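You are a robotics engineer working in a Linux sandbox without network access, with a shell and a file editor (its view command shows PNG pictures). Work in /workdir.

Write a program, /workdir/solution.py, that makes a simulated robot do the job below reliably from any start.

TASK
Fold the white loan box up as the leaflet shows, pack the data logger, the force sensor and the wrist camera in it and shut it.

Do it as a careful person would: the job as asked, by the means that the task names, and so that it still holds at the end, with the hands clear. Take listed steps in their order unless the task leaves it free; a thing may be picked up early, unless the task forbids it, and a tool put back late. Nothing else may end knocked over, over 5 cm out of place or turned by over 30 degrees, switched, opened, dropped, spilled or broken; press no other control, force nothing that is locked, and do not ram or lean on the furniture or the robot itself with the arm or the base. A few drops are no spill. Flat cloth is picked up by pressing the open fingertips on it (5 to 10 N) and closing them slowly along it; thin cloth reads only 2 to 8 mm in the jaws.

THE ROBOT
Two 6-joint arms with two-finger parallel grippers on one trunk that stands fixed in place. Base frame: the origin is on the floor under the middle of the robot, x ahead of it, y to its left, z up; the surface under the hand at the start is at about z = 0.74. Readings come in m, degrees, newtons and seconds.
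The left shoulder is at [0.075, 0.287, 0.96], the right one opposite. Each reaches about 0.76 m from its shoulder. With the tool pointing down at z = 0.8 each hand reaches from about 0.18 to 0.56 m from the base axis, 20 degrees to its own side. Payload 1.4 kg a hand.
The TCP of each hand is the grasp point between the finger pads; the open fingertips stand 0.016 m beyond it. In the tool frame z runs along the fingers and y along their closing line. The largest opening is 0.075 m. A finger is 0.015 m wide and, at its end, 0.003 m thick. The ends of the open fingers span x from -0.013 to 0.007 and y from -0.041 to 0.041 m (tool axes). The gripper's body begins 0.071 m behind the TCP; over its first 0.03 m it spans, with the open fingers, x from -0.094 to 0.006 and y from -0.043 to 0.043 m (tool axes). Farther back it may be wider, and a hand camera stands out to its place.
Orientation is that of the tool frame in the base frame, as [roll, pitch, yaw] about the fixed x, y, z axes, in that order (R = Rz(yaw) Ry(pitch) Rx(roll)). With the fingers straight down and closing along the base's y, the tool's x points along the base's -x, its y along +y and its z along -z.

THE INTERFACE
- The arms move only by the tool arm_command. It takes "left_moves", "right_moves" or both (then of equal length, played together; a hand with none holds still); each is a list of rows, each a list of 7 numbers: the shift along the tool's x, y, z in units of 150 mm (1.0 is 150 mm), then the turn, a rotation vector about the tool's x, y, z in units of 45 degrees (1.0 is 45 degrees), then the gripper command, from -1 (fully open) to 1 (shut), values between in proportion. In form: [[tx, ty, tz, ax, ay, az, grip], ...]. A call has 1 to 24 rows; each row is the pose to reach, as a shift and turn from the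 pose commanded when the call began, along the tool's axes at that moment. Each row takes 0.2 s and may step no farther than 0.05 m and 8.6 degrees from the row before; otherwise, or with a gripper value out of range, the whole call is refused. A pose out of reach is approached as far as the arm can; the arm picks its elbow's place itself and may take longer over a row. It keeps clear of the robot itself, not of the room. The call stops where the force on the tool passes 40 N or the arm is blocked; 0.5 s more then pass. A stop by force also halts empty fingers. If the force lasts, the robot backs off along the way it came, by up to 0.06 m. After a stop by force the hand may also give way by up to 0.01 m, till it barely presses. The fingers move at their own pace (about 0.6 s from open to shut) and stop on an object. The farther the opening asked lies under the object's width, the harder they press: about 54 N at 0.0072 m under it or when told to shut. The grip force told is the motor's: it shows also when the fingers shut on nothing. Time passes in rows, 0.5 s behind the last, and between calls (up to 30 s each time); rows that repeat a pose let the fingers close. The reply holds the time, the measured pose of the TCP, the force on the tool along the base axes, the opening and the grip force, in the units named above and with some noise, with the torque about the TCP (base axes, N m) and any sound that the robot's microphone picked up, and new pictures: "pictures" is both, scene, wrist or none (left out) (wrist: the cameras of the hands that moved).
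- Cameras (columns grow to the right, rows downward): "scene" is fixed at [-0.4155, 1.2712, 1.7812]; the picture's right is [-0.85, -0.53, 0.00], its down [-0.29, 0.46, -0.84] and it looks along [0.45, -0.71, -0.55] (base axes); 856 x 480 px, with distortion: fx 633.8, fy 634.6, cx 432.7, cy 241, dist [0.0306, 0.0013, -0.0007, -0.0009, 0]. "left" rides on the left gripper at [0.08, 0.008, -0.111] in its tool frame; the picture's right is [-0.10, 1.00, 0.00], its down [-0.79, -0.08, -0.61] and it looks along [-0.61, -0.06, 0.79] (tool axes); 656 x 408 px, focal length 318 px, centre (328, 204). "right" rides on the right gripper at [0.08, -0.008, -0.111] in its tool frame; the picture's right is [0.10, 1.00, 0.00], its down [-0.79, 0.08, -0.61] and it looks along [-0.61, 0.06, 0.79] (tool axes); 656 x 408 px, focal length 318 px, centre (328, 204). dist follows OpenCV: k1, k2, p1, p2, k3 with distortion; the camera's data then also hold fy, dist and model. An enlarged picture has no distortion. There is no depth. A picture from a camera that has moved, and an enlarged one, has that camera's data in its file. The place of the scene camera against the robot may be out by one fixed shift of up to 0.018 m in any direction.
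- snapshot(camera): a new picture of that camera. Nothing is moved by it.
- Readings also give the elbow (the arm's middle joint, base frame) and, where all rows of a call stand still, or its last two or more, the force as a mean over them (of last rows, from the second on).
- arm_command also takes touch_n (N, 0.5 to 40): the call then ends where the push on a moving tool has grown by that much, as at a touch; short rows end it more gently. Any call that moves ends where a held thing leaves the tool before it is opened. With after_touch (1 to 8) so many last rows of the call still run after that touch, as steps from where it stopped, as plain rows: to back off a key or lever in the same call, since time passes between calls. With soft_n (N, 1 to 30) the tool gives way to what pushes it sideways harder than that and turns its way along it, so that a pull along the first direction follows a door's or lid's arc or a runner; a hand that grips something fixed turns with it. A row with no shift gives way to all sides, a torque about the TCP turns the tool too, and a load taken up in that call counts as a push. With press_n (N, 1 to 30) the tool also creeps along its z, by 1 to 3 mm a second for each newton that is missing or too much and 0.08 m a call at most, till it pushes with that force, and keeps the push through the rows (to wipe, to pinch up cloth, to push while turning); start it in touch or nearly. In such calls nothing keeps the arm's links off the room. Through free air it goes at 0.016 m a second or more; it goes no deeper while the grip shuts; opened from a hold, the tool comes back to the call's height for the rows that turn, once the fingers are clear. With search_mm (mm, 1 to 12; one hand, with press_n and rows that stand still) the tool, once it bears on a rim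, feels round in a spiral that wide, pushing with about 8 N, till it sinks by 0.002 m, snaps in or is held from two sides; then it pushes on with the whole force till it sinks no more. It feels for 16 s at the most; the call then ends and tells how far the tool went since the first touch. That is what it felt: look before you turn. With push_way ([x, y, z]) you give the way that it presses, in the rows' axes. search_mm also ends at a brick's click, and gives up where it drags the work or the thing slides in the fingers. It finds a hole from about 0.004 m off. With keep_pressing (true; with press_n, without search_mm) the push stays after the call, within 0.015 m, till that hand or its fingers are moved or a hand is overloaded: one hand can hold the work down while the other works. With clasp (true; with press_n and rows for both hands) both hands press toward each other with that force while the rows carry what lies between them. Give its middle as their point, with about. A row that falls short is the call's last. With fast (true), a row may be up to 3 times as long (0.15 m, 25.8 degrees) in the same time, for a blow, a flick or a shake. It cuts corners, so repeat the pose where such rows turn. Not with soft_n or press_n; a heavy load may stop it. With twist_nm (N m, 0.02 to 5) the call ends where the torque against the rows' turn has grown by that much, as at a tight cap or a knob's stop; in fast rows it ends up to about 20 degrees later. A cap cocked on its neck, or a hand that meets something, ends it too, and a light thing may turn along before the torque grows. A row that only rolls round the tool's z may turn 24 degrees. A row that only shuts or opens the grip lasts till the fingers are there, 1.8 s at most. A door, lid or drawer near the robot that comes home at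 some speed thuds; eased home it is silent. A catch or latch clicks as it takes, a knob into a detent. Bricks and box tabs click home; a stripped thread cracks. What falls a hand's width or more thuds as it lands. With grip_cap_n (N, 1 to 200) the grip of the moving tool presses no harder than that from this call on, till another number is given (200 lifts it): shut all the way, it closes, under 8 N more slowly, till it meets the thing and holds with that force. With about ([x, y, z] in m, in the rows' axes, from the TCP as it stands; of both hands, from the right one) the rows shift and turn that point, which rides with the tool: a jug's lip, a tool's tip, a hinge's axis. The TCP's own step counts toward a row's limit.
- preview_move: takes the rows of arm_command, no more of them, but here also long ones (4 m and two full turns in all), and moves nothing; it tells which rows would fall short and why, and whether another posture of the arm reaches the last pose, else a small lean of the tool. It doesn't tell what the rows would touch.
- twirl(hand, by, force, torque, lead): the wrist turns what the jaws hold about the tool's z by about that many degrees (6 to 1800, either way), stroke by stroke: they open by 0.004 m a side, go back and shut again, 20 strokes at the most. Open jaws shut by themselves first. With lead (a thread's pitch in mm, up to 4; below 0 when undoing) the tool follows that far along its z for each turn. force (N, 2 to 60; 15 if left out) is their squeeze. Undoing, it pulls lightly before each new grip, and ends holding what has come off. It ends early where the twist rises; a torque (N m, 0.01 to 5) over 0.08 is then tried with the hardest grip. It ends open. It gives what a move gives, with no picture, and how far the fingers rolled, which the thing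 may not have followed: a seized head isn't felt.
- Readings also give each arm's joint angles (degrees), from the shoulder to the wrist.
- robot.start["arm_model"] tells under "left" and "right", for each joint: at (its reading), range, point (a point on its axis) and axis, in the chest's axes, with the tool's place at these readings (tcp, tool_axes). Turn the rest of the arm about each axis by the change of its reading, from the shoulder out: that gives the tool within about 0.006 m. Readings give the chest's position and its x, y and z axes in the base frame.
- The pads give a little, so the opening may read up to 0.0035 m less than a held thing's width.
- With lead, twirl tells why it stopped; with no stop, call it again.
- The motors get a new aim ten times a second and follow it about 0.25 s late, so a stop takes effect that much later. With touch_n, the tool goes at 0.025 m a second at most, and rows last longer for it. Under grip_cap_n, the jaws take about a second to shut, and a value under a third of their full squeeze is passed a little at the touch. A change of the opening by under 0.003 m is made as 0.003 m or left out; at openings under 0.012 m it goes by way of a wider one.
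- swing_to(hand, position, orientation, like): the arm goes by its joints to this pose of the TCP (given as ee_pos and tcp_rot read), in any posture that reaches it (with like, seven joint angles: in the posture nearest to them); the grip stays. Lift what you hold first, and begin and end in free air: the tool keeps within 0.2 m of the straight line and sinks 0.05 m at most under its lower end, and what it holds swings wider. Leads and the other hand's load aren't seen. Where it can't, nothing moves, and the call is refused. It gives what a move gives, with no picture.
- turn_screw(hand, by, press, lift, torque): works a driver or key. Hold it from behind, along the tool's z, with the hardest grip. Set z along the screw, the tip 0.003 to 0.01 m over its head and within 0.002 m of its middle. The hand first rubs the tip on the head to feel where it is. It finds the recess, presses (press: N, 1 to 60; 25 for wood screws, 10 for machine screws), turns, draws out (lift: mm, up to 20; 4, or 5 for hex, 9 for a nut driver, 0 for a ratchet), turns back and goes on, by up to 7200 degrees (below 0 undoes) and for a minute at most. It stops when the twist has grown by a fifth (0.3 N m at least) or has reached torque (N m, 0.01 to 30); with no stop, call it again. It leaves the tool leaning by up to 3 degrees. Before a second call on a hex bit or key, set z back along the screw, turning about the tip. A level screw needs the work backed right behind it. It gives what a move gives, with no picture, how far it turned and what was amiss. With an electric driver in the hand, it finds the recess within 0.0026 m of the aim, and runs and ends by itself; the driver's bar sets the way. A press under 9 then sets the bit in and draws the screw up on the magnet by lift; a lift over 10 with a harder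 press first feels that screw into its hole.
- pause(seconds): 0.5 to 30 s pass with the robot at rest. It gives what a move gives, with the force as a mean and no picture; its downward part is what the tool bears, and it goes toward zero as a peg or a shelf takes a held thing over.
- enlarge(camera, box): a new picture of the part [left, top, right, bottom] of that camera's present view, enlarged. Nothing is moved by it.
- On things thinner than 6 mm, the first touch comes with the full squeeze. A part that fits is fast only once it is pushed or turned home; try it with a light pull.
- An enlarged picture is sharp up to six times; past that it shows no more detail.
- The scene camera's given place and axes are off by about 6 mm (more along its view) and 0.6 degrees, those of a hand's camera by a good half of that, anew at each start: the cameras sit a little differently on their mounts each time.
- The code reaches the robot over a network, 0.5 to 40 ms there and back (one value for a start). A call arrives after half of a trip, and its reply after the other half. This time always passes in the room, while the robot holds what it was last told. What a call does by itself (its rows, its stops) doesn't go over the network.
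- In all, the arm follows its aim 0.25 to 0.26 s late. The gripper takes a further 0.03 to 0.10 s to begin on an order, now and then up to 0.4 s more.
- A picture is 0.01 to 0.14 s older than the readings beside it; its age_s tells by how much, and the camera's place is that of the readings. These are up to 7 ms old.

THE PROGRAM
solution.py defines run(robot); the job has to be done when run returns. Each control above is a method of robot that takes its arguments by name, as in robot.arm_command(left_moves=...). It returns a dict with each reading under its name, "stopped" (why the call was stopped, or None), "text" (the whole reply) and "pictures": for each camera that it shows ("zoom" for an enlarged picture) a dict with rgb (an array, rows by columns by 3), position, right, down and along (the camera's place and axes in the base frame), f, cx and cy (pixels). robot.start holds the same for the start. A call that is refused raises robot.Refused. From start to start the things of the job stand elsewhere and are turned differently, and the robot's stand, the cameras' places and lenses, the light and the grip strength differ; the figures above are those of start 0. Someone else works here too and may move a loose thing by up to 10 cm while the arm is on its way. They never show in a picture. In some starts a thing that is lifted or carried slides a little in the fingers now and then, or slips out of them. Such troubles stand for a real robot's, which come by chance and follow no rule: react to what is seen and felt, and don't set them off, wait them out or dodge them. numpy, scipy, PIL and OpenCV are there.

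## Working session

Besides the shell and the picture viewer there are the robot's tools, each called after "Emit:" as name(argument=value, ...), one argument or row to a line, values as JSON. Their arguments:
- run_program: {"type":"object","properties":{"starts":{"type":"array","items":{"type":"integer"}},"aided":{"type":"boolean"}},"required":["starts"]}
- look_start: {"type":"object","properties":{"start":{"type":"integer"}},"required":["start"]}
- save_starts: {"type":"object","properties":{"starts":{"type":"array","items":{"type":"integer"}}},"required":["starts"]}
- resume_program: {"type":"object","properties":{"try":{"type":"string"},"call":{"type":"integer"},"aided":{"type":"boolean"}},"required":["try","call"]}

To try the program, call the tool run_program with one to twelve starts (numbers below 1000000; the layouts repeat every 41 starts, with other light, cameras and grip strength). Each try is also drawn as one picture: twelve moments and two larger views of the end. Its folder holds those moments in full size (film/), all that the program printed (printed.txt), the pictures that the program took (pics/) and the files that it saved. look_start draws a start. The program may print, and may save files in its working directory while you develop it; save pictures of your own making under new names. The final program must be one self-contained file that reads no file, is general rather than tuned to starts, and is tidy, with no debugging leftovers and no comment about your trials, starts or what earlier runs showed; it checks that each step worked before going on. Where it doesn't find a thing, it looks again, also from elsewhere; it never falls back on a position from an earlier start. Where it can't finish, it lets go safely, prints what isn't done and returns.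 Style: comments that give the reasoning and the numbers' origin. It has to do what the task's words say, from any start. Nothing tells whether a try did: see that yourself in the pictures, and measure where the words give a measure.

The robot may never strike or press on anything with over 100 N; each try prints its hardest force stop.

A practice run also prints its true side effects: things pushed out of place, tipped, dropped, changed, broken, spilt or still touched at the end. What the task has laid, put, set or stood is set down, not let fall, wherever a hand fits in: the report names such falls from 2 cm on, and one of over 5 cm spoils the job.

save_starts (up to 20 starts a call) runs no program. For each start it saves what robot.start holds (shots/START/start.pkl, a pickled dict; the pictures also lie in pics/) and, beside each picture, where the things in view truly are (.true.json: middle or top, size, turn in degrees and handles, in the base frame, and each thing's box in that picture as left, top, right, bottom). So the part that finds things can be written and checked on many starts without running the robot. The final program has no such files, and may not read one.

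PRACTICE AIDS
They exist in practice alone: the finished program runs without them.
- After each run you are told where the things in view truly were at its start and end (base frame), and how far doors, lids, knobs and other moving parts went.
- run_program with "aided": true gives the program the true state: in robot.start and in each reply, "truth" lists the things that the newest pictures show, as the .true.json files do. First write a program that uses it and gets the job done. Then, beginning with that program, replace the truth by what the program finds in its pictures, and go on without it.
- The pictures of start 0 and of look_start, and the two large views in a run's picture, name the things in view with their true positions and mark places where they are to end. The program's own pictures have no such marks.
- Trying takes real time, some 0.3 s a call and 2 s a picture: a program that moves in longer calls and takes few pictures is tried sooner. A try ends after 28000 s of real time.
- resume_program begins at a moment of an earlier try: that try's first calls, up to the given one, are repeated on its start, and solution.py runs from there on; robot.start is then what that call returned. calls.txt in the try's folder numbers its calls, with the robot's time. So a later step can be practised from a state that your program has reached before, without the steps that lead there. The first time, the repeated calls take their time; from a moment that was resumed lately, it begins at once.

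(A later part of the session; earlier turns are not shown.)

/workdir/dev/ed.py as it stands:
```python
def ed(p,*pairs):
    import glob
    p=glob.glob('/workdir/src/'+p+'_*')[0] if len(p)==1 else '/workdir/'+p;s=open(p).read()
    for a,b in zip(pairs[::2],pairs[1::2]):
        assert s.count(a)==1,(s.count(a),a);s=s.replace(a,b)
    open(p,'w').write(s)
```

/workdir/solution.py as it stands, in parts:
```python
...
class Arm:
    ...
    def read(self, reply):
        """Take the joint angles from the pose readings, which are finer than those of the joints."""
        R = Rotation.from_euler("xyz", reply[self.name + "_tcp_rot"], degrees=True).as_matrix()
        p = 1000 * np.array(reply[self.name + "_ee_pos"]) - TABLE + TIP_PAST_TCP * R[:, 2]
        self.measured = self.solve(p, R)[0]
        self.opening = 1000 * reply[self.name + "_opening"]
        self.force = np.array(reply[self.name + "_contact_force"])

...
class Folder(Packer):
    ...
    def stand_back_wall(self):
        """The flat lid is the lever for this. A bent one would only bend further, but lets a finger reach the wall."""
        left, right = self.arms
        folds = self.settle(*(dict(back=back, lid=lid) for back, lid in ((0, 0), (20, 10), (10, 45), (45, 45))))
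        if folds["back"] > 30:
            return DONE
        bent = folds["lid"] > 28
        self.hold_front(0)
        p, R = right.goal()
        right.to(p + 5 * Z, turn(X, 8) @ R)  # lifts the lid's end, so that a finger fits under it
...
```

```bash
cd /workdir && sed -n 301,600p src/i_fold.py
```

```text
        """A push on the wall's top drives its tabs home."""
        self.press(self.right, (0, -76, 52), stance(260, 0, -5), 24)
        self.play()

    def hold_front(self, lean):
        """Take the box by its double front wall, which reads 8.5 mm in the jaws."""
        self.right.hover((0, -78), stance(180, lean), 40, 75)
        self.right.to((0, -78, 18), step=8)
        self.grip(self.right, "front wall", width=(6, 13))

    def home(self):
        """Where the box is packed and shut, wholly on the table."""
        return spot(max(self.usual_x() + 5, self.near_edge + 110), 20)

    def settle(self, *shapes):
        """Like locate, but a box that has strayed from home is taken back there by its front wall."""
        folds = self.locate(*shapes)
        if norm(self.box.origin - self.home().origin) < 45 and abs(self.box.yaw) < 10:
            return folds
        self.hold_front(0)
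        (p, R), self.box = self.right.goal(), self.home()
        self.work_in(self.box)
        self.right.to(p + 4 * Z, R, step=8)
        self.release(self.right, 40, 75)
        return self.locate(*shapes)

    def pinch_up(self, name, place, box_at, tilt, crease, R, lean):
        """The right hand tilts the box till a flat panel points up, into the left hand's jaws. As both come
        down again the panel stays upright, and so is folded. The box ends at `place`; box_at(angle) is its
        frame on the way, as seen from there."""
        left, right = self.arms
        p, held = right.goal()
        self.box = place
        self.work_in(place)
        outward = vec(*PANELS[name][1], 0) / norm(PANELS[name][1])
        axis = np.cross(Z, outward)
        for angle in np.linspace(6, tilt, int(tilt / 6)):  # high enough for the drooping lid to pass the table's edge
            right.to(box_at(angle).world(p) + 20 * Z, box_at(angle).R @ held, step=20)
        right.to(box_at(tilt).world(p), step=8)
        jaws = Frame(box_at(tilt).world(crease), turn(axis, lean))
        left.to(jaws.world(55 * Z) + 15 * Z, jaws.R @ R, OPEN, step=35, swing=True)
        self.play()
        # The right wrist sags under the box, as its readings tell, and the lid by some 3 mm more.
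        sag = place.local(Frame(*right.pose(right.measured)).world(Frame(p, held).local(crease))) - jaws.origin - 3 * Z
        jaws.origin += sag
        left.to(jaws.world(55 * Z))
        left.to(jaws.world(12 * outward + 18 * Z))
        try:
            self.grip(left, name, jaws.world(18 * Z))
            for part in np.linspace(1, 0, 12)[1:]:
                upright = turn(axis, part * lean)
                right.to(box_at(part * tilt).world(p), box_at(part * tilt).R @ held, step=40)
                left.to(box_at(part * tilt).world(crease) + part ** 2 * sag + 23 * upright @ Z, upright @ R, step=40)
        except Trouble:  # the box is put down in any case
            self.release(left, OPEN, 200)
            right.to(p, held)
            self.play()
            raise
        left.to(push=-3 * Z)
        self.release(right, 40, 75)
        self.play()
        left.accept()

    def fold_wing(self, way):
        # Leaning away from the robot costs reach, so the two wings differ in how the tilt is shared out.
        hand_lean, lowest, tilt, lean = (8, 90, 55, 0) if way > 0 else (-28, 124, 40, 15)
        name = SIDES[way] + " wing"
        if self.locate({name: 0}, {name: 45})[name] > 68:
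            return DONE
        self.hold_front(hand_lean)
        self.pinch_up(name, spot(max(self.usual_x() - 11 + 11 * way, 346), -15 + 25 * way),
                      lambda a: Frame(vec(a / 2, 0, lowest * cs(a)[1] + min(a, 8)), turn(Y, -way * a)),
                      tilt, vec(way * WING, 222, CARD / 2), stance(90, 0, 34), lean)
        self.folds[name] = 45
        self.overfold(way * X, 58)
        self.folds[name] = 86
        # A grip taken in the air may sit so deep that a fingertip blocks the crease: once more, at a known height.
        self.release(self.left, 30, 27)
        self.grip(self.left, name)
        self.overfold(way * X, 58)
        return self.release(self.left, 40, 80)

    def fold_flap(self):
        """The flap is left to spring back some way: that is what will keep it tight against the front wall."""
        self.locate({"flap": 0})
        if self.folds.get("flap"):
            return DONE
        foot = vec(0, -83, 0)
        self.hold_front(0)
        self.pinch_up("flap", self.home(), lambda a: Frame(foot - turn(X, a) @ foot + min(a, 6) * Z, turn(X, a)),
                      25, vec(-35, 282, CARD / 2), stance(180, -20), 35)
        self.overfold(Y, 15)
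        self.folds["flap"] = 56
        return self.release(self.left, 60, 80)

    def behind_lid(self, slope, along):
        """(v, z) on the lid's outside, when it has turned by `slope`. The back wall takes 77 % of that turn."""
        hinge = vec(END, CARD / 2) + WALL * vec(*cs(min(90, 0.77 * slope)))
        return hinge + along * vec(*cs(slope)) + CARD * vec(*cs(slope - 90))

    def push_lid(self, slopes, force=None, behind=0):
        """Queue the left hand's way: one finger turns the lid, and late on the other keeps the back wall up."""
        for slope in slopes:
            place = self.behind_lid(slope, np.interp(slope, (55, 110), (125, 58)))
            span = np.interp(slope, (80, 120), (1, OPEN)) * vec(*cs(-58)) if slope <= 120 else vec(85, 36) - place
            gap, lean = min(norm(span), OPEN), np.degrees(np.arctan2(span[1], span[0]))
            self.left.to(vec(0, *(place + gap / 2 * span / norm(span))) + behind * Y,
                         turn(X, lean) @ stance(180, np.interp(slope, (20, 120), (-28, -10))), gap,
                         (force or np.interp(slope, (20, 110), (0.5, 3))) * vec(0, *cs(slope + 90)), step=14)

    def lift_lid(self, start):
        """With the front wall held, bring a finger under the lid and raise it till the back wall stands."""
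        for slopes in np.array_split(np.arange(start, 126, 5), 3):
            self.push_lid(slopes)
            self.brace(self.left)
            self.play()

    def push_wall(self, angles, force):
        """Turn the back wall by a fingertip 11 mm from its top."""
        for angle in angles:
            c, s = cs(angle)
            self.left.to((0, END + 38 * c + CARD * s, 38 * s), push=force * vec(0, -s, c), step=8)
        self.brace(self.left)
        self.play()

    def stand_back_wall(self):
        """The flat lid is the lever for this. A bent one would only bend further, but lets the finger reach the wall."""
        left, right = self.arms
        folds = self.settle(*(dict(back=back, lid=lid) for back, lid in ((0, 0), (20, 10), (10, 45), (45, 45))))
        if folds["back"] > 30:
            return DONE
        bent = folds["lid"] > 28
        self.hold_front(0)
        p, R = right.goal()
        right.to(p + 5 * Z, turn(X, 8) @ R)  # lifts the lid's end, so that a finger fits under it
        left.to((0, 350, 90), turn(X, -58) @ stance(180, -32), 0, step=35, swing=True)
        left.to((0, 350, 15))
        left.to((0, 120 if bent else 255, 15), turn(X, -58) @ stance(180, -20 if bent else -32))
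        self.play()
        right.to(p, R)
        right.to(push=-8 * Z)
        self.play()
        if bent:
            self.push_wall(range(25, 91, 5), 7)
        else:
            self.lift_lid(10)
        jammed = left.tip()[1] > left.goal()[0][1] + 11
        self.folds.update(back=10 if jammed else 45, lid=42 if jammed or bent else 12)
        self.wait(0.5 if jammed else SET_TIME)
        if bent:
            self.push_wall(range(85, 34, -5), 0)
        else:
            self.push_lid(range(115, 34, -5), 0.1)
        self.brace(left)
        left.to(left.goal()[0] * (1, 0, 1) + 320 * Y, step=25)
        self.play()
        self.release(right, 40, 75)
        return self.refold_back_ears() if jammed else None

    def refold_back_ears(self):
        """The back wall catches under an ear that has come open a little."""
        self.settle(dict(back=15, lid=45))
        self.press(self.right, (0, -68, 51), stance(180, 0, -50), 12)
        self.left.to((0, 80, 180), stance(180, -15, 10), step=35, swing=True)  # over the lid
        self.play()
        for way in SIDES:
            self.twist_ear(way, 1, 80)

    def shut(self):
        left, right = self.arms
        folds = self.settle(*(dict(back=back, lid=lid, flap=60) for back, lid in ((50, 15), (52, 35), (52, 52))))
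        turned = folds["back"] + folds["lid"]
        if turned > 176:
            return DONE
        self.press_front()
        self.press(right, (0, -68, 51), stance(180, 0, -50), 10)
        left.to((0, 330, 80), turn(X, -58) @ stance(180, -28), 0, step=35, swing=True)
        self.play()
        if turned < 80:
            self.lift_lid(30)
            self.push_lid(range(130, 146, 5))
        else:  # a lid that was down before has kept its bend, and the lower finger would land on it
            self.push_lid([121], 0.1, behind=110)
            self.push_lid(range(121, 147, 5), 5)
            self.brace(left)
        self.push_lid([150])
        self.play()
        right.rise(58)
        right.to((0, -125, 62))
        right.to((0, -125, 148), step=20)

        def on_flap(slope, fold, out=2):
            """A point halfway down the flap's outside, so that the flap's end gets into the box before the finger."""
            return vec(0, *(vec(END, 50.7) + LID * vec(*cs(slope)) + 20 * vec(*cs(slope + fold))
                            + out * vec(*cs(slope + fold - 90))))

        right.to(on_flap(148, 53, 20))
        right.to(on_flap(148, 53), step=5)
        self.play()
        # Lid and finger give way, so the flap has to be aimed at 132 degrees to clear the wall at about 105.
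        for slope, fold in np.linspace((148, 53), (155, 132), 7):
            right.to(on_flap(slope, fold), push=-4.5 * vec(0, *cs(slope)), step=5)
        self.play()
        for slope, fold in np.linspace((158, 131), (170, 128), 5):
            right.to(on_flap(slope, fold), step=20)
            self.push_lid([slope])
        self.play()
        if left.tip()[2] > left.goal()[0][2] + 12:
            raise Trouble("the lid is caught on a wall")
        self.push_lid([172], 5)
        self.play()
        right.to(push=0 * Z)
        right.to(right.goal()[0] + (0, -30, 3), step=6)
        self.play()
        self.push_lid([176, 180], 6)
        self.wait(SET_TIME)
        left.to(push=0 * Z)
        left.to(left.goal()[0] + (0, 15, 10))
        left.to(left.goal()[0] + (0, 80, 60), step=25)
        self.folds.update(back=90, lid=90, flap=90)
        return self.wait(3)

    def let_go(self):
        """After trouble: take the strain off, put back what is held, open the jaws and get clear."""
        self.work_in(WORLD)
        for arm in self.arms:
            self.regain(arm)
        for arm in self.arms:
            try:
                if arm is self.right and arm.gap == 0 and arm.opening > 30 and self.taken_from:
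                    arm.hover(*self.taken_from, 0, 75)
                    arm.to(self.taken_from[0], step=5)
                self.release(arm, min(arm.opening + 30, OPEN), 80)
                if abs(arm.goal()[0][1] - 50) < 250:
                    arm.to(arm.goal()[0] + 60 * arm.side * Y, step=20)
                self.rest(arm)
                self.play()
            except Trouble as trouble:
                print(f"While letting go: {trouble}")
                arm.lost = True
            if arm.lost:
                self.regain(arm)

    def refine(self):
        self.slide_box(min(self.usual_x(), self.leaflet - 165), 75)
        self.survey(LOW_VIEWS)


def once(action):
    """A step for an action that checks its own result."""
    return lambda: action() or DONE


def steps(job):
    return [("find the box", once(job.find_blank)), ("look over the table", once(job.map_table)),
            ("make room", once(job.clear_room)), ("lay the box straight", once(job.refine)),
            *[("fold the sides", partial(job.fold_side, way)) for way in SIDES],
            *[("fold the ears", partial(job.fold_ear, way, end)) for end in ENDS for way in SIDES],
            ("roll the front wall", job.fold_front),
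            *[("fold the wings", partial(job.fold_wing, way)) for way in (-1, 1)],
            ("fold the flap", job.fold_flap), ("stand the back wall up", job.stand_back_wall),
            ("pack the instruments", once(job.pack)), ("shut the box", job.shut)]


def work(job, todo):
    for arm in job.arms:
        job.regain(arm)
    for index, (what, step) in enumerate(todo):
        job.setbacks = 0
        for _ in range(10):
            try:
                if step():
                    break
            except Trouble as trouble:
                print(f"Could not {what}: {trouble}")
                job.setbacks += 1
                job.let_go()
        else:
            job.let_go()
            print("Not done: " + ", ".join(dict.fromkeys(what for what, _ in todo[index:])))
            return
    print("The box is folded, packed and shut.")


def run(robot):
    job = Folder(robot)
    work(job, steps(job))
```

```bash
cd /workdir && awk 'length>120 {print FILENAME": "FNR": "$0}' src/*.py; python3 - <<'E'
exec(open('/workdir/dev/ed.py').read())
ed('i','"""The flat lid is the lever for this. A bent one would only bend further, but lets the finger reach the wall."""','"""The flat lid is the lever for this. A bent one would only bend further, but lets a finger reach the wall."""')
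E
cat src/*.py > solution.py && python3 -m py_compile solution.py && awk 'length>120' solution.py | wc -l
```

```text
src/i_fold.py: 427:         """The flat lid is the lever for this. A bent one would only bend further, but lets the finger reach the wall."""
0
```

Emit:
run_program(
  starts=[300,301,302,303,304,305,306,307,308,309],
)

```text
start 300: the program ran to its end; ended at 1469 s after 700 calls; force stops 0; side effects: none; picture: runs/082_start300/film.png
truly, at the start (base frame, m): white loan box middle [0.467, 0.077, 0.741], turned -30.0 degrees; data logger middle [0.575, -0.201, 0.75], turned 58.0 degrees; white loan box inside top [0.468, 0.078, 0.743], turned -30.0 degrees; force sensor middle [0.459, -0.167, 0.75], turned 18.0 degrees; wrist camera middle [0.487, -0.296, 0.75], turned -9.0 degrees; white loan box left front ear middle [0.317, 0.04, 0.741], turned to -0.0 degrees (shut 90.0, open 0.0); white loan box left side middle [0.371, 0.133, 0.741], turned to 0.0 degrees (shut 90.0, open 0.0); white loan box front wall middle [0.413, -0.015, 0.741], turned to -0.0 degrees (shut 90.0, open 0.0); white loan box wall top middle [0.399, -0.039, 0.741], turned to -0.0 degrees (shut 90.0, open 0.0); white loan box left back ear middle [0.425, 0.224, 0.741], turned to 0.0 degrees (shut 90.0, open 0.0); white loan box inner wall middle [0.385, -0.063, 0.741], turned to 0.0 degrees (shut 90.0, open 0.0); white loan box back wall middle [0.521, 0.168, 0.741], turned to -0.0 degrees (shut 90.0, open 0.0); white loan box right front ear middle [0.508, -0.072, 0.741], turned to -0.0 degrees (shut 90.0, open 0.0); white loan box right side middle [0.563, 0.02, 0.741], turned to 0.0 degrees (shut 90.0, open 0.0); white loan box left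 lid wing middle [0.487, 0.309, 0.741], turned to 0.0 degrees (shut 90.0, open 0.0); white loan box right back ear middle [0.616, 0.112, 0.741], turned to 0.0 degrees (shut 90.0, open 0.0)
truly, at the end (base frame, m): white loan box middle [0.434, 0.063, 0.741], turned 5.0 degrees; data logger middle [0.396, 0.088, 0.753], turned 4.0 degrees; white loan box inside top [0.434, 0.065, 0.743], turned 5.0 degrees; force sensor middle [0.464, 0.057, 0.753], turned 8.0 degrees; wrist camera middle [0.392, 0.03, 0.753], turned 4.0 degrees; white loan box left lid wing middle [0.345, 0.128, 0.852], turned to 89.4 degrees (shut 90.0, open 0.0); white loan box lid middle [0.425, 0.154, 0.854], turned to 53.6 degrees (shut 90.0, open 0.0); white loan box lid flap middle [0.429, 0.116, 0.936], turned to 49.5 degrees (shut 90.0, open 0.0); white loan box left back ear middle [0.367, 0.136, 0.766], turned to 89.0 degrees (shut 90.0, open 0.0); white loan box back wall middle [0.425, 0.16, 0.761], turned to 51.9 degrees (shut 90.0, open 0.0); white loan box right lid wing middle [0.51, 0.143, 0.852], turned to 86.4 degrees (shut 90.0, open 0.0); white loan box wall top middle [0.441, -0.015, 0.791], turned to 85.4 degrees (shut 90.0, open 0.0); white loan box front wall middle [0.441, -0.018, 0.766], turned to 89.4 degrees (shut 90.0, open 0.0); white loan box inner wall middle [0.441, -0.011, 0.767], turned to 93.8 degrees (shut 90.0, open 0.0); white loan box right back ear middle [0.486, 0.148, 0.766], turned to 88.1 degrees (shut 90.0, open 0.0); white loan box left side middle [0.347, 0.055, 0.766], turned to 89.1 degrees (shut 90.0, open 0.0)
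truly, parts that move: white loan box left front ear turns from 90 (shut) to 0 (open) degrees: -0 at the start, -6 to 149.8 on the way, 89.6 at the end; white loan box left side turns from 90 (shut) to 0 (open) degrees: 0 at the start, -0.1 to 138.7 on the way, 89.1 at the end; white loan box front wall turns from 90 (shut) to 0 (open) degrees: -0 at the start, -1.4 to 90.6 on the way, 89.4 at the end; white loan box wall top turns from 90 (shut) to 0 (open) degrees: -0 at the start, -0 to 95.9 on the way, 85.4 at the end; white loan box left back ear turns from 90 (shut) to 0 (open) degrees: 0 at the start, -6.2 to 149.3 on the way, 89 at the end; white loan box inner wall turns from 90 (shut) to 0 (open) degrees: 0 at the start, 0 to 109.9 on the way, 93.8 at the end; white loan box back wall turns from 90 (shut) to 0 (open) degrees: -0 at the start, -5.4 to 90.5 on the way, 51.9 at the end; white loan box right front ear turns from 90 (shut) to 0 (open) degrees: -0 at the start, -6.3 to 149.1 on the way, 89.6 at the end
Could not shut the box: the box is not seen in the shape that it should have
Not done: shut the box

start 301: the program ran to its end; ended at 1008 s after 530 calls; force stops 0; side effects: none; picture: runs/082_start301/film.png
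truly, at the start (base frame, m): white loan box middle [0.368, 0.145, 0.741], turned -7.0 degrees; data logger middle [0.601, -0.116, 0.75], turned -40.0 degrees; white loan box inside top [0.368, 0.146, 0.743], turned -7.0 degrees; force sensor middle [0.465, -0.204, 0.75], turned 94.0 degrees; wrist camera middle [0.356, -0.151, 0.75], turned -87.0 degrees; white loan box inner wall middle [0.347, -0.015, 0.741], turned to 0.0 degrees (shut 90.0, open 0.0); white loan box wall top middle [0.351, 0.012, 0.741], turned to -0.0 degrees (shut 90.0, open 0.0); white loan box front wall middle [0.354, 0.039, 0.741], turned to -0.0 degrees (shut 90.0, open 0.0); white loan box left side middle [0.258, 0.159, 0.741], turned to 0.0 degrees (shut 90.0, open 0.0); white loan box left front ear middle [0.244, 0.053, 0.741], turned to -0.0 degrees (shut 90.0, open 0.0); white loan box right front ear middle [0.464, 0.024, 0.741], turned to -0.0 degrees (shut 90.0, open 0.0); white loan box left back ear middle [0.272, 0.264, 0.741], turned to 0.0 degrees (shut 90.0, open 0.0); white loan box back wall middle [0.382, 0.25, 0.741], turned to -0.0 degrees (shut 90.0, open 0.0); white loan box right side middle [0.478, 0.13, 0.741], turned to 0.0 degrees (shut 90.0, open 0.0); white loan box left lid wing middle [0.296, 0.366, 0.741], turned to 0.0 degrees (shut 90.0, open 0.0); white loan box right back ear middle [0.492, 0.235, 0.741], turned to 0.0 degrees (shut 90.0, open 0.0)
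truly, at the end (base frame, m): white loan box wall top middle [0.367, -0.06, 0.791], turned to 85.2 degrees (shut 90.0, open 0.0); white loan box front wall middle [0.367, -0.063, 0.766], turned to 89.4 degrees (shut 90.0, open 0.0); white loan box inner wall middle [0.367, -0.056, 0.767], turned to 93.9 degrees (shut 90.0, open 0.0); white loan box back wall middle [0.363, 0.101, 0.766], turned to 87.5 degrees (shut 90.0, open 0.0); white loan box left side middle [0.278, 0.017, 0.766], turned to 89.5 degrees (shut 90.0, open 0.0); white loan box lid middle [0.365, 0.026, 0.789], turned to 93.9 degrees (shut 90.0, open 0.0); white loan box left lid wing middle [0.282, 0.021, 0.77], turned to 87.8 degrees (shut 90.0, open 0.0); white loan box right side middle [0.452, 0.021, 0.766], turned to 89.8 degrees (shut 90.0, open 0.0)
truly, parts that move: white loan box inner wall turns from 90 (shut) to 0 (open) degrees: 0 at the start, 0 to 108.8 on the way, 93.9 at the end; white loan box wall top turns from 90 (shut) to 0 (open) degrees: -0 at the start, -0 to 97.8 on the way, 85.2 at the end; white loan box front wall turns from 90 (shut) to 0 (open) degrees: -0 at the start, -3.5 to 90.6 on the way, 89.4 at the end; white loan box left side turns from 90 (shut) to 0 (open) degrees: 0 at the start, 0 to 138 on the way, 89.5 at the end; white loan box left front ear turns from 90 (shut) to 0 (open) degrees: -0 at the start, -4.9 to 149.8 on the way, 89.6 at the end; white loan box right front ear turns from 90 (shut) to 0 (open) degrees: -0 at the start, -6.7 to 148.5 on the way, 89.6 at the end; white loan box left back ear turns from 90 (shut) to 0 (open) degrees: 0 at the start, -5.1 to 149 on the way, 89.4 at the end; white loan box back wall turns from 90 (shut)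 to 0 (open) degrees: -0 at the start, -5.2 to 90.5 on the way, 87.5 at the end
The box is folded, packed and shut.

start 302: the program ran to its end; ended at 1087 s after 554 calls; force stops 0; side effects: none; picture: runs/082_start302/film.png
truly, at the start (base frame, m): white loan box middle [0.467, 0.182, 0.741], turned 28.0 degrees; data logger middle [0.451, -0.239, 0.75], turned 45.0 degrees; white loan box inside top [0.467, 0.184, 0.743], turned 28.0 degrees; force sensor middle [0.454, -0.039, 0.75], turned 74.0 degrees; wrist camera middle [0.678, -0.127, 0.75], turned 48.0 degrees; white loan box left back ear middle [0.32, 0.225, 0.741], turned to 0.0 degrees (shut 90.0, open 0.0); white loan box left side middle [0.369, 0.131, 0.741], turned to 0.0 degrees (shut 90.0, open 0.0); white loan box back wall middle [0.418, 0.276, 0.741], turned to -0.0 degrees (shut 90.0, open 0.0); white loan box left lid wing middle [0.281, 0.322, 0.741], turned to 0.0 degrees (shut 90.0, open 0.0); white loan box left front ear middle [0.419, 0.036, 0.741], turned to -0.0 degrees (shut 90.0, open 0.0); white loan box lid middle [0.372, 0.366, 0.741], turned to -0.0 degrees (shut 90.0, open 0.0); white loan box front wall middle [0.517, 0.088, 0.741], turned to -0.0 degrees (shut 90.0, open 0.0); white loan box right back ear middle [0.517, 0.327, 0.741], turned to 0.0 degrees (shut 90.0, open 0.0); white loan box wall top middle [0.53, 0.063, 0.741], turned to -0.0 degrees (shut 90.0, open 0.0); white loan box right side middle [0.566, 0.234, 0.741], turned to 0.0 degrees (shut 90.0, open 0.0); white loan box inner wall middle [0.542, 0.039, 0.741], turned to 0.0 degrees (shut 90.0, open 0.0)
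truly, at the end (base frame, m): white loan box wall top middle [0.377, -0.061, 0.791], turned to 86.8 degrees (shut 90.0, open 0.0); white loan box front wall middle [0.377, -0.064, 0.766], turned to 89.4 degrees (shut 90.0, open 0.0); white loan box inner wall middle [0.377, -0.057, 0.767], turned to 92.4 degrees (shut 90.0, open 0.0); white loan box back wall middle [0.378, 0.1, 0.766], turned to 88.2 degrees (shut 90.0, open 0.0); white loan box lid middle [0.378, 0.024, 0.789], turned to 93.1 degrees (shut 90.0, open 0.0); white loan box left side middle [0.291, 0.018, 0.766], turned to 89.4 degrees (shut 90.0, open 0.0); white loan box left lid wing middle [0.295, 0.022, 0.77], turned to 87.8 degrees (shut 90.0, open 0.0); white loan box right side middle [0.464, 0.017, 0.766], turned to 89.4 degrees (shut 90.0, open 0.0)
truly, parts that move: white loan box left back ear turns from 90 (shut) to 0 (open) degrees: 0 at the start, -5.6 to 149.5 on the way, 90 at the end; white loan box left side turns from 90 (shut) to 0 (open) degrees: 0 at the start, 0 to 138.3 on the way, 89.4 at the end; white loan box back wall turns from 90 (shut) to 0 (open) degrees: -0 at the start, -3.5 to 90.7 on the way, 88.2 at the end; white loan box left lid wing turns from 90 (shut) to 0 (open) degrees: 0 at the start, 0 to 146.9 on the way, 87.8 at the end; white loan box left front ear turns from 90 (shut) to 0 (open) degrees: -0 at the start, -5.4 to 149.2 on the way, 89.6 at the end; white loan box lid turns from 90 (shut) to 0 (open) degrees: -0 at the start, -1.8 to 93.1 on the way, 93.1 at the end; white loan box front wall turns from 90 (shut) to 0 (open) degrees: -0 at the start, -4.6 to 90.6 on the way, 89.4 at the end; white loan box right back ear turns from 90 (shut) to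 0 (open) degrees: 0 at the start, -8.8 to 148 on the way, 89.5 at the end
The box is folded, packed and shut.

start 303: the program ran to its end; ended at 1145 s after 617 calls; force stops 0; side effects: none; picture: runs/082_start303/film.png
truly, at the start (base frame, m): white loan box middle [0.334, 0.103, 0.741], turned 10.0 degrees; data logger middle [0.529, -0.105, 0.75], turned -102.0 degrees; white loan box inside top [0.333, 0.105, 0.743], turned 10.0 degrees; force sensor middle [0.498, -0.236, 0.75], turned 10.0 degrees; wrist camera middle [0.345, -0.191, 0.75], turned 170.0 degrees; white loan box left side middle [0.224, 0.084, 0.741], turned to 0.0 degrees (shut 90.0, open 0.0); white loan box left front ear middle [0.243, -0.022, 0.741], turned to -0.0 degrees (shut 90.0, open 0.0); white loan box front wall middle [0.352, -0.002, 0.741], turned to -0.0 degrees (shut 90.0, open 0.0); white loan box left back ear middle [0.206, 0.188, 0.741], turned to 0.0 degrees (shut 90.0, open 0.0); white loan box inner wall middle [0.362, -0.056, 0.741], turned to 0.0 degrees (shut 90.0, open 0.0); white loan box wall top middle [0.357, -0.029, 0.741], turned to -0.0 degrees (shut 90.0, open 0.0); white loan box back wall middle [0.315, 0.208, 0.741], turned to -0.0 degrees (shut 90.0, open 0.0); white loan box right side middle [0.443, 0.123, 0.741], turned to 0.0 degrees (shut 90.0, open 0.0); white loan box right front ear middle [0.462, 0.017, 0.741], turned to -0.0 degrees (shut 90.0, open 0.0); white loan box right back ear middle [0.424, 0.227, 0.741], turned to 0.0 degrees (shut 90.0, open 0.0); white loan box left lid wing middle [0.197, 0.292, 0.741], turned to 0.0 degrees (shut 90.0, open 0.0)
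truly, at the end (base frame, m): white loan box wall top middle [0.375, -0.053, 0.791], turned to 85.7 degrees (shut 90.0, open 0.0); white loan box front wall middle [0.376, -0.056, 0.766], turned to 89.4 degrees (shut 90.0, open 0.0); white loan box inner wall middle [0.375, -0.049, 0.767], turned to 93.4 degrees (shut 90.0, open 0.0); white loan box back wall middle [0.366, 0.108, 0.766], turned to 87.7 degrees (shut 90.0, open 0.0); white loan box left side middle [0.284, 0.021, 0.766], turned to 89.6 degrees (shut 90.0, open 0.0); white loan box lid middle [0.371, 0.033, 0.787], turned to 94.8 degrees (shut 90.0, open 0.0); white loan box left lid wing middle [0.288, 0.026, 0.768], turned to 87.9 degrees (shut 90.0, open 0.0); white loan box right side middle [0.458, 0.03, 0.766], turned to 89.7 degrees (shut 90.0, open 0.0); leaflet middle [0.644, 0.225, 0.873], turned -101.0 degrees
truly, parts that move: white loan box left side turns from 90 (shut) to 0 (open) degrees: 0 at the start, 0 to 138.7 on the way, 89.6 at the end; white loan box left front ear turns from 90 (shut) to 0 (open) degrees: -0 at the start, -5.9 to 149.5 on the way, 89.6 at the end; white loan box front wall turns from 90 (shut) to 0 (open) degrees: -0 at the start, -3.8 to 90.6 on the way, 89.4 at the end; white loan box left back ear turns from 90 (shut) to 0 (open) degrees: 0 at the start, -6.1 to 149.1 on the way, 89.8 at the end; white loan box inner wall turns from 90 (shut) to 0 (open) degrees: 0 at the start, 0 to 108 on the way, 93.4 at the end; white loan box wall top turns from 90 (shut) to 0 (open) degrees: -0 at the start, -0 to 97.4 on the way, 85.7 at the end; white loan box back wall turns from 90 (shut) to 0 (open) degrees: -0 at the start, -2.6 to 90.5 on the way, 87.7 at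 the end; white loan box right side turns from 90 (shut) to 0 (open) degrees: 0 at the start, 0 to 140.4 on the way, 89.7 at the end
Could not fold the sides: the far side has stayed flat
Could not pack the instruments: stopped in row 13 (right hand): the held thing left the tool; the commanded pose is now the measured one
Could not pack the instruments: stopped in row 7 (right hand): the held thing left the tool; the commanded pose is now the measured one
The box is folded, packed and shut.

start 304: the program ran to its end; ended at 1028 s after 533 calls; force stops 0; side effects: none; picture: runs/082_start304/film.png
truly, at the start (base frame, m): white loan box middle [0.524, 0.213, 0.741], turned 18.0 degrees; data logger middle [0.629, -0.033, 0.75], turned 16.0 degrees; white loan box inside top [0.524, 0.215, 0.743], turned 18.0 degrees; force sensor middle [0.532, -0.195, 0.75], turned 83.0 degrees; wrist camera middle [0.452, -0.002, 0.75], turned 159.0 degrees; white loan box left side middle [0.418, 0.178, 0.741], turned to 0.0 degrees (shut 90.0, open 0.0); white loan box left back ear middle [0.386, 0.279, 0.741], turned to 0.0 degrees (shut 90.0, open 0.0); white loan box left front ear middle [0.452, 0.076, 0.741], turned to -0.0 degrees (shut 90.0, open 0.0); white loan box left lid wing middle [0.363, 0.381, 0.741], turned to 0.0 degrees (shut 90.0, open 0.0); white loan box back wall middle [0.491, 0.314, 0.741], turned to -0.0 degrees (shut 90.0, open 0.0); white loan box front wall middle [0.557, 0.112, 0.741], turned to -0.0 degrees (shut 90.0, open 0.0); white loan box inner wall middle [0.574, 0.059, 0.741], turned to 0.0 degrees (shut 90.0, open 0.0); white loan box wall top middle [0.566, 0.085, 0.741], turned to -0.0 degrees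 (shut 90.0, open 0.0); white loan box lid middle [0.46, 0.41, 0.741], turned to 0.0 degrees (shut 90.0, open 0.0); white loan box right side middle [0.63, 0.248, 0.741], turned to 0.0 degrees (shut 90.0, open 0.0); white loan box right back ear middle [0.597, 0.348, 0.741], turned to 0.0 degrees (shut 90.0, open 0.0)
truly, at the end (base frame, m): white loan box wall top middle [0.381, -0.06, 0.791], turned to 85.1 degrees (shut 90.0, open 0.0); white loan box front wall middle [0.381, -0.064, 0.766], turned to 89.4 degrees (shut 90.0, open 0.0); white loan box inner wall middle [0.381, -0.057, 0.767], turned to 94.1 degrees (shut 90.0, open 0.0); white loan box back wall middle [0.379, 0.101, 0.766], turned to 88.1 degrees (shut 90.0, open 0.0); white loan box lid middle [0.38, 0.025, 0.788], turned to 93.7 degrees (shut 90.0, open 0.0); white loan box left side middle [0.293, 0.017, 0.766], turned to 89.5 degrees (shut 90.0, open 0.0); white loan box left lid wing middle [0.297, 0.021, 0.769], turned to 87.8 degrees (shut 90.0, open 0.0); white loan box right side middle [0.466, 0.019, 0.766], turned to 89.5 degrees (shut 90.0, open 0.0)
truly, parts that move: white loan box left side turns from 90 (shut) to 0 (open) degrees: 0 at the start, 0 to 138.4 on the way, 89.5 at the end; white loan box left back ear turns from 90 (shut) to 0 (open) degrees: 0 at the start, -5.7 to 148.7 on the way, 90.4 at the end; white loan box left front ear turns from 90 (shut) to 0 (open) degrees: -0 at the start, -5.5 to 149.8 on the way, 89.6 at the end; white loan box left lid wing turns from 90 (shut) to 0 (open) degrees: 0 at the start, 0 to 147.4 on the way, 87.8 at the end; white loan box back wall turns from 90 (shut) to 0 (open) degrees: -0 at the start, -4.8 to 90.5 on the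 way, 88.1 at the end; white loan box front wall turns from 90 (shut) to 0 (open) degrees: -0 at the start, -3.9 to 90.6 on the way, 89.4 at the end; white loan box inner wall turns from 90 (shut) to 0 (open) degrees: 0 at the start, 0 to 108.8 on the way, 94.1 at the end; white loan box wall top turns from 90 (shut) to 0 (open) degrees: -0 at the start, -0 to 97.3 on the way, 85.1 at the end
The box is folded, packed and shut.

start 305: the program ran to its end; ended at 997 s after 527 calls; force stops 0; side effects: none; picture: runs/082_start305/film.png
truly, at the start (base frame, m): white loan box middle [0.426, 0.17, 0.741], turned 39.0 degrees; data logger middle [0.327, -0.103, 0.75], turned -145.0 degrees; white loan box inside top [0.425, 0.171, 0.743], turned 39.0 degrees; force sensor middle [0.486, -0.186, 0.75], turned 58.0 degrees; wrist camera middle [0.237, -0.16, 0.75], turned -135.0 degrees; white loan box left front ear middle [0.408, 0.016, 0.741], turned to -0.0 degrees (shut 90.0, open 0.0); white loan box left back ear middle [0.274, 0.182, 0.741], turned to 0.0 degrees (shut 90.0, open 0.0); white loan box left side middle [0.34, 0.1, 0.741], turned to 0.0 degrees (shut 90.0, open 0.0); white loan box back wall middle [0.359, 0.252, 0.741], turned to -0.0 degrees (shut 90.0, open 0.0); white loan box left lid wing middle [0.215, 0.269, 0.741], turned to 0.0 degrees (shut 90.0, open 0.0); white loan box lid middle [0.295, 0.33, 0.741], turned to 0.0 degrees (shut 90.0, open 0.0); white loan box inner wall middle [0.528, 0.045, 0.741], turned to 0.0 degrees (shut 90.0, open 0.0); white loan box wall top middle [0.511, 0.066, 0.741], turned to -0.0 degrees (shut 90.0, open 0.0); white loan box front wall middle [0.494, 0.087, 0.741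], turned to -0.0 degrees (shut 90.0, open 0.0); white loan box right back ear middle [0.446, 0.322, 0.741], turned to 0.0 degrees (shut 90.0, open 0.0); white loan box right side middle [0.513, 0.24, 0.741], turned to 0.0 degrees (shut 90.0, open 0.0)
truly, at the end (base frame, m): white loan box wall top middle [0.386, -0.06, 0.791], turned to 85.9 degrees (shut 90.0, open 0.0); white loan box front wall middle [0.386, -0.063, 0.766], turned to 89.4 degrees (shut 90.0, open 0.0); white loan box inner wall middle [0.386, -0.056, 0.767], turned to 93.3 degrees (shut 90.0, open 0.0); white loan box back wall middle [0.384, 0.101, 0.766], turned to 88.7 degrees (shut 90.0, open 0.0); white loan box lid middle [0.385, 0.025, 0.789], turned to 92.4 degrees (shut 90.0, open 0.0); white loan box left lid wing middle [0.302, 0.022, 0.77], turned to 87.8 degrees (shut 90.0, open 0.0); white loan box left side middle [0.298, 0.018, 0.766], turned to 89.4 degrees (shut 90.0, open 0.0); white loan box right side middle [0.472, 0.02, 0.766], turned to 89.4 degrees (shut 90.0, open 0.0); leaflet middle [0.703, 0.305, 0.873], turned -78.0 degrees
truly, parts that move: white loan box left front ear turns from 90 (shut) to 0 (open) degrees: -0 at the start, -6.1 to 149.6 on the way, 89.6 at the end; white loan box left back ear turns from 90 (shut) to 0 (open) degrees: 0 at the start, -6.3 to 148.9 on the way, 91.2 at the end; white loan box left side turns from 90 (shut) to 0 (open) degrees: 0 at the start, 0 to 138.8 on the way, 89.4 at the end; white loan box back wall turns from 90 (shut) to 0 (open) degrees: -0 at the start, -3.9 to 90.5 on the way, 88.7 at the end; white loan box left lid wing turns from 90 (shut) to 0 (open) degrees: 0 at the start, 0 to 147.5 on the way, 87.8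 at the end; white loan box lid turns from 90 (shut) to 0 (open) degrees: 0 at the start, -2.3 to 92.4 on the way, 92.4 at the end; white loan box inner wall turns from 90 (shut) to 0 (open) degrees: 0 at the start, 0 to 110.3 on the way, 93.3 at the end; white loan box wall top turns from 90 (shut) to 0 (open) degrees: -0 at the start, -0 to 96.8 on the way, 85.9 at the end
The box is folded, packed and shut.

start 306: the program ran to its end; ended at 1044 s after 561 calls; force stops 0; side effects: none; picture: runs/082_start306/film.png
truly, at the start (base frame, m): white loan box middle [0.392, 0.133, 0.741], turned 162.0 degrees; data logger middle [0.295, -0.381, 0.75], turned 129.0 degrees; white loan box inside top [0.391, 0.131, 0.743], turned 162.0 degrees; force sensor middle [0.412, -0.36, 0.75], turned 136.0 degrees; wrist camera middle [0.245, -0.225, 0.75], turned 30.0 degrees; white loan box right back ear middle [0.253, 0.067, 0.741], turned to 0.0 degrees (shut 90.0, open 0.0); white loan box back wall middle [0.358, 0.032, 0.741], turned to -0.0 degrees (shut 90.0, open 0.0); white loan box right lid wing middle [0.229, -0.035, 0.741], turned to 0.0 degrees (shut 90.0, open 0.0); white loan box right side middle [0.286, 0.168, 0.741], turned to 0.0 degrees (shut 90.0, open 0.0); white loan box lid middle [0.326, -0.064, 0.741], turned to 0.0 degrees (shut 90.0, open 0.0); white loan box lid flap middle [0.296, -0.156, 0.741], turned to 0.0 degrees (shut 90.0, open 0.0); white loan box left back ear middle [0.464, -0.003, 0.741], turned to 0.0 degrees (shut 90.0, open 0.0); white loan box left lid wing middle [0.421, -0.099, 0.741], turned to 0.0 degrees (shut 90.0, open 0.0); white loan box right front ear middle [0.32, 0.27, 0.741],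 turned to -0.0 degrees (shut 90.0, open 0.0); white loan box left side middle [0.497, 0.098, 0.741], turned to 0.0 degrees (shut 90.0, open 0.0); white loan box front wall middle [0.425, 0.233, 0.741], turned to -0.0 degrees (shut 90.0, open 0.0)
truly, at the end (base frame, m): white loan box wall top middle [0.373, -0.06, 0.791], turned to 87.2 degrees (shut 90.0, open 0.0); white loan box front wall middle [0.373, -0.063, 0.766], turned to 89.4 degrees (shut 90.0, open 0.0); white loan box inner wall middle [0.373, -0.056, 0.767], turned to 92.0 degrees (shut 90.0, open 0.0); white loan box back wall middle [0.371, 0.102, 0.766], turned to 87.8 degrees (shut 90.0, open 0.0); white loan box lid middle [0.372, 0.026, 0.787], turned to 94.7 degrees (shut 90.0, open 0.0); white loan box left side middle [0.285, 0.018, 0.766], turned to 89.6 degrees (shut 90.0, open 0.0); white loan box left lid wing middle [0.289, 0.023, 0.768], turned to 88.3 degrees (shut 90.0, open 0.0); white loan box right side middle [0.459, 0.02, 0.766], turned to 89.6 degrees (shut 90.0, open 0.0); leaflet middle [0.708, 0.133, 0.873], turned -94.0 degrees
truly, parts that move: white loan box right back ear turns from 90 (shut) to 0 (open) degrees: 0 at the start, -7.9 to 148.5 on the way, 89.4 at the end; white loan box back wall turns from 90 (shut) to 0 (open) degrees: -0 at the start, -5.9 to 90.5 on the way, 87.8 at the end; white loan box right lid wing turns from 90 (shut) to 0 (open) degrees: 0 at the start, 0 to 146.8 on the way, 87.1 at the end; white loan box right side turns from 90 (shut) to 0 (open) degrees: 0 at the start, 0 to 139.9 on the way, 89.6 at the end; white loan box lid turns from 90 (shut) to 0 (open) degrees: 0 at the start, -2.6 to 94.7 on the way, 94.7 at the end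; white loan box lid flap turns from 90 (shut) to 0 (open) degrees: 0 at the start, 0 to 103.2 on the way, 85.1 at the end; white loan box left back ear turns from 90 (shut) to 0 (open) degrees: 0 at the start, -6.8 to 149.2 on the way, 89.9 at the end; white loan box left lid wing turns from 90 (shut) to 0 (open) degrees: 0 at the start, 0 to 148.5 on the way, 88.3 at the end
The box is folded, packed and shut.

start 307: the program ran to its end; ended at 1137 s after 663 calls; force stops 0; side effects: none; picture: runs/082_start307/film.png
truly, at the start (base frame, m): white loan box middle [0.504, 0.068, 0.741], turned -4.0 degrees; data logger middle [0.484, -0.183, 0.75], turned 64.0 degrees; white loan box inside top [0.505, 0.07, 0.743], turned -4.0 degrees; force sensor middle [0.481, -0.278, 0.75], turned -32.0 degrees; wrist camera middle [0.361, -0.249, 0.75], turned -93.0 degrees; white loan box left side middle [0.394, 0.076, 0.741], turned to 0.0 degrees (shut 90.0, open 0.0); white loan box left front ear middle [0.385, -0.031, 0.741], turned to -0.0 degrees (shut 90.0, open 0.0); white loan box left back ear middle [0.402, 0.182, 0.741], turned to 0.0 degrees (shut 90.0, open 0.0); white loan box front wall middle [0.496, -0.038, 0.741], turned to -0.0 degrees (shut 90.0, open 0.0); white loan box wall top middle [0.494, -0.066, 0.741], turned to -0.0 degrees (shut 90.0, open 0.0); white loan box inner wall middle [0.492, -0.093, 0.741], turned to 0.0 degrees (shut 90.0, open 0.0); white loan box left lid wing middle [0.42, 0.285, 0.741], turned to 0.0 degrees (shut 90.0, open 0.0); white loan box back wall middle [0.513, 0.174, 0.741], turned to -0.0 degrees (shut 90.0, open 0.0); white loan box lid middle [0.52, 0.275, 0.741], turned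 to 0.0 degrees (shut 90.0, open 0.0); white loan box right side middle [0.615, 0.059, 0.741], turned to 0.0 degrees (shut 90.0, open 0.0); white loan box right front ear middle [0.607, -0.048, 0.741], turned to -0.0 degrees (shut 90.0, open 0.0)
truly, at the end (base frame, m): white loan box middle [0.383, 0.006, 0.741], turned -1.0 degrees; data logger middle [0.346, 0.037, 0.753], turned 0.0 degrees; white loan box inside top [0.383, 0.008, 0.743], turned -1.0 degrees; force sensor middle [0.416, 0.0, 0.753], turned -33.0 degrees; wrist camera middle [0.342, -0.022, 0.753], turned -91.0 degrees; white loan box lid flap middle [0.386, 0.204, 0.918], turned to 58.8 degrees (shut 90.0, open 0.0); white loan box left lid wing middle [0.302, 0.155, 0.851], turned to 87.6 degrees (shut 90.0, open 0.0); white loan box lid middle [0.385, 0.168, 0.838], turned to 10.3 degrees (shut 90.0, open 0.0); white loan box wall top middle [0.382, -0.073, 0.791], turned to 84.3 degrees (shut 90.0, open 0.0); white loan box right lid wing middle [0.469, 0.153, 0.851], turned to 84.1 degrees (shut 90.0, open 0.0); white loan box front wall middle [0.382, -0.076, 0.766], turned to 89.4 degrees (shut 90.0, open 0.0); white loan box inner wall middle [0.382, -0.069, 0.767], turned to 94.9 degrees (shut 90.0, open 0.0); white loan box left side middle [0.296, 0.007, 0.766], turned to 89.0 degrees (shut 90.0, open 0.0); white loan box back wall middle [0.384, 0.105, 0.759], turned to 44.0 degrees (shut 90.0, open 0.0); white loan box left back ear middle [0.325, 0.085, 0.766], turned to 89.0 degrees (shut 90.0, open 0.0); white loan box right back ear middle [0.443, 0.084, 0.766], turned to 88.5 degrees (shut 90.0, open 0.0)
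truly, parts that move: white loan box left side turns from 90 (shut) to 0 (open) degrees: 0 at the start, 0 to 139.5 on the way, 89 at the end; white loan box left front ear turns from 90 (shut) to 0 (open) degrees: -0 at the start, -6.9 to 149.1 on the way, 89.6 at the end; white loan box left back ear turns from 90 (shut) to 0 (open) degrees: 0 at the start, -7.2 to 149 on the way, 89 at the end; white loan box front wall turns from 90 (shut) to 0 (open) degrees: -0 at the start, -2.5 to 90.6 on the way, 89.4 at the end; white loan box wall top turns from 90 (shut) to 0 (open) degrees: -0 at the start, -0 to 96.9 on the way, 84.3 at the end; white loan box inner wall turns from 90 (shut) to 0 (open) degrees: 0 at the start, 0 to 108.5 on the way, 94.9 at the end; white loan box left lid wing turns from 90 (shut) to 0 (open) degrees: 0 at the start, 0 to 147.8 on the way, 87.6 at the end; white loan box back wall turns from 90 (shut) to 0 (open) degrees: -0 at the start, -3.5 to 90.5 on the way, 44 at the end
Could not pack the instruments: the box is not seen in the shape that it should have
Could not pack the instruments: the box is not seen in the shape that it should have
Could not pack the instruments: a move fell short
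While letting go: a move fell short
Could not pack the instruments: a move fell short
While letting go: a move fell short
Could not pack the instruments: a move fell short
While letting go: a move fell short
Could not pack the instruments: a move fell short
While letting go: a move fell short
Could not pack the instruments: a move fell short
Could not pack the instruments: a move fell short
Could not pack the instruments: a move fell short
Could not pack the instruments: a move fell short
Not done: pack the instruments, shut the box

start 308: the program ran to its end; ended at 1028 s after 545 calls; force stops 1, the hardest at 40 N; side effects: none; picture: runs/082_start308/film.png
truly, at the start (base frame, m): white loan box middle [0.385, 0.076, 0.741], turned -18.0 degrees; data logger middle [0.215, -0.181, 0.75], turned -81.0 degrees; white loan box inside top [0.385, 0.077, 0.743], turned -18.0 degrees; force sensor middle [0.427, -0.227, 0.75], turned -160.0 degrees; wrist camera middle [0.301, -0.227, 0.75], turned 15.0 degrees; white loan box left front ear middle [0.246, 0.007, 0.741], turned to -0.0 degrees (shut 90.0, open 0.0); white loan box left side middle [0.279, 0.11, 0.741], turned to 0.0 degrees (shut 90.0, open 0.0); white loan box front wall middle [0.352, -0.025, 0.741], turned to -0.0 degrees (shut 90.0, open 0.0); white loan box wall top middle [0.344, -0.052, 0.741], turned to -0.0 degrees (shut 90.0, open 0.0); white loan box inner wall middle [0.335, -0.078, 0.741], turned to 0.0 degrees (shut 90.0, open 0.0); white loan box left back ear middle [0.311, 0.21, 0.741], turned to 0.0 degrees (shut 90.0, open 0.0); white loan box back wall middle [0.417, 0.177, 0.741], turned to -0.0 degrees (shut 90.0, open 0.0); white loan box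 right front ear middle [0.458, -0.06, 0.741], turned to -0.0 degrees (shut 90.0, open 0.0); white loan box right side middle [0.491, 0.042, 0.741], turned to 0.0 degrees (shut 90.0, open 0.0); white loan box left lid wing middle [0.353, 0.307, 0.741], turned to 0.0 degrees (shut 90.0, open 0.0); white loan box right back ear middle [0.523, 0.143, 0.741], turned to 0.0 degrees (shut 90.0, open 0.0)
truly, at the end (base frame, m): white loan box inside top [0.377, 0.023, 0.743], turned 1.0 degrees; white loan box wall top middle [0.379, -0.058, 0.791], turned to 85.2 degrees (shut 90.0, open 0.0); white loan box front wall middle [0.379, -0.061, 0.766], turned to 89.4 degrees (shut 90.0, open 0.0); white loan box inner wall middle [0.379, -0.054, 0.767], turned to 94.0 degrees (shut 90.0, open 0.0); white loan box lid flap middle [0.379, -0.05, 0.765], turned to 87.3 degrees (shut 90.0, open 0.0); white loan box back wall middle [0.376, 0.103, 0.766], turned to 89.2 degrees (shut 90.0, open 0.0); white loan box left side middle [0.291, 0.019, 0.766], turned to 89.5 degrees (shut 90.0, open 0.0); white loan box lid middle [0.377, 0.027, 0.788], turned to 92.7 degrees (shut 90.0, open 0.0); white loan box left lid wing middle [0.295, 0.022, 0.769], turned to 87.8 degrees (shut 90.0, open 0.0); white loan box right lid wing middle [0.46, 0.026, 0.769], turned to 87.8 degrees (shut 90.0, open 0.0); white loan box right side middle [0.464, 0.023, 0.766], turned to 89.5 degrees (shut 90.0, open 0.0)
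truly, parts that move: white loan box left front ear turns from 90 (shut) to 0 (open) degrees: -0 at the start, -6.7 to 149.6 on the way, 89.6 at the end; white loan box left side turns from 90 (shut) to 0 (open) degrees: 0 at the start, 0 to 139.1 on the way, 89.5 at the end; white loan box front wall turns from 90 (shut) to 0 (open) degrees: -0 at the start, -2.8 to 90.6 on the way, 89.4 at the end; white loan box wall top turns from 90 (shut) to 0 (open) degrees: -0 at the start, -0 to 96.2 on the way, 85.2 at the end; white loan box inner wall turns from 90 (shut) to 0 (open) degrees: 0 at the start, 0 to 110.9 on the way, 94 at the end; white loan box left back ear turns from 90 (shut) to 0 (open) degrees: 0 at the start, -6.8 to 148.8 on the way, 91.6 at the end; white loan box back wall turns from 90 (shut) to 0 (open) degrees: -0 at the start, -4.1 to 90.5 on the way, 89.2 at the end; white loan box right front ear turns from 90 (shut) to 0 (open) degrees: -0 at the start, -8.3 to 148.8 on the way, 89.6 at the end
Could not fold the sides: stopped in row 12 (right hand): the force on the tool passed its limit at 40 N (the readings are from after the stop); the commanded pose is now the measured one
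The box is folded, packed and shut.

start 309: the program ran to its end; ended at 1115 s after 583 calls; force stops 0; side effects: none; picture: runs/082_start309/film.png
truly, at the start (base frame, m): white loan box middle [0.382, 0.118, 0.741], turned -22.0 degrees; data logger middle [0.468, -0.15, 0.75], turned -26.0 degrees; white loan box inside top [0.383, 0.12, 0.743], turned -22.0 degrees; force sensor middle [0.577, -0.11, 0.75], turned 36.0 degrees; wrist camera middle [0.368, -0.13, 0.75], turned -119.0 degrees; white loan box inner wall middle [0.322, -0.032, 0.741], turned to 0.0 degrees (shut 90.0, open 0.0); white loan box left front ear middle [0.239, 0.06, 0.741], turned to -0.0 degrees (shut 90.0, open 0.0); white loan box wall top middle [0.332, -0.006, 0.741], turned to -0.0 degrees (shut 90.0, open 0.0); white loan box left side middle [0.279, 0.16, 0.741], turned to 0.0 degrees (shut 90.0, open 0.0); white loan box right front ear middle [0.445, -0.023, 0.741], turned to -0.0 degrees (shut 90.0, open 0.0); white loan box front wall middle [0.343, 0.02, 0.741], turned to -0.0 degrees (shut 90.0, open 0.0); white loan box left back ear middle [0.319, 0.258, 0.741], turned to 0.0 degrees (shut 90.0, open 0.0); white loan box back wall middle [0.422, 0.217, 0.741], turned to -0.0 degrees (shut 90.0, open 0.0); white loan box right side middle [0.486, 0.077, 0.741], turned to 0.0 degrees (shut 90.0, open 0.0); white loan box right back ear middle [0.525, 0.175, 0.741], turned to 0.0 degrees (shut 90.0, open 0.0); white loan box left lid wing middle [0.367, 0.351, 0.741], turned to 0.0 degrees (shut 90.0, open 0.0)
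truly, at the end (base frame, m): white loan box wall top middle [0.38, -0.059, 0.791], turned to 85.0 degrees (shut 90.0, open 0.0); white loan box front wall middle [0.38, -0.062, 0.766], turned to 89.4 degrees (shut 90.0, open 0.0); white loan box inner wall middle [0.38, -0.055, 0.767], turned to 94.2 degrees (shut 90.0, open 0.0); white loan box back wall middle [0.379, 0.102, 0.766], turned to 88.5 degrees (shut 90.0, open 0.0); white loan box left side middle [0.293, 0.019, 0.766], turned to 89.6 degrees (shut 90.0, open 0.0); white loan box lid middle [0.38, 0.026, 0.787], turned to 94.0 degrees (shut 90.0, open 0.0); white loan box left lid wing middle [0.297, 0.023, 0.768], turned to 87.9 degrees (shut 90.0, open 0.0); white loan box right side middle [0.466, 0.021, 0.766], turned to 89.6 degrees (shut 90.0, open 0.0); leaflet middle [0.69, 0.228, 0.873], turned -92.0 degrees
truly, parts that move: white loan box inner wall turns from 90 (shut) to 0 (open) degrees: 0 at the start, 0 to 108.2 on the way, 94.2 at the end; white loan box left front ear turns from 90 (shut) to 0 (open) degrees: -0 at the start, -6.7 to 149 on the way, 89.6 at the end; white loan box wall top turns from 90 (shut) to 0 (open) degrees: -0 at the start, -0 to 97.3 on the way, 85 at the end; white loan box left side turns from 90 (shut) to 0 (open) degrees: 0 at the start, 0 to 139.3 on the way, 89.6 at the end; white loan box right front ear turns from 90 (shut) to 0 (open) degrees: -0 at the start, -6.8 to 148.5 on the way, 89.6 at the end; white loan box front wall turns from 90 (shut) to 0 (open) degrees: -0 at the start, -3.1 to 90.6 on the way, 89.4 at the end; white loan box left back ear turns from 90 (shut) to 0 (open) degrees: 0 at the start, -6.9 to 149.2 on the way, 90.8 at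 the end; white loan box back wall turns from 90 (shut) to 0 (open) degrees: -0 at the start, -5.9 to 90.5 on the way, 88.5 at the end
Could not make room: stopped in row 6 (right hand): the held thing left the tool; the commanded pose is now the measured one
Could not make room: stopped in row 10 (right hand): the held thing left the tool; the commanded pose is now the measured one
The box is folded, packed and shut.
```

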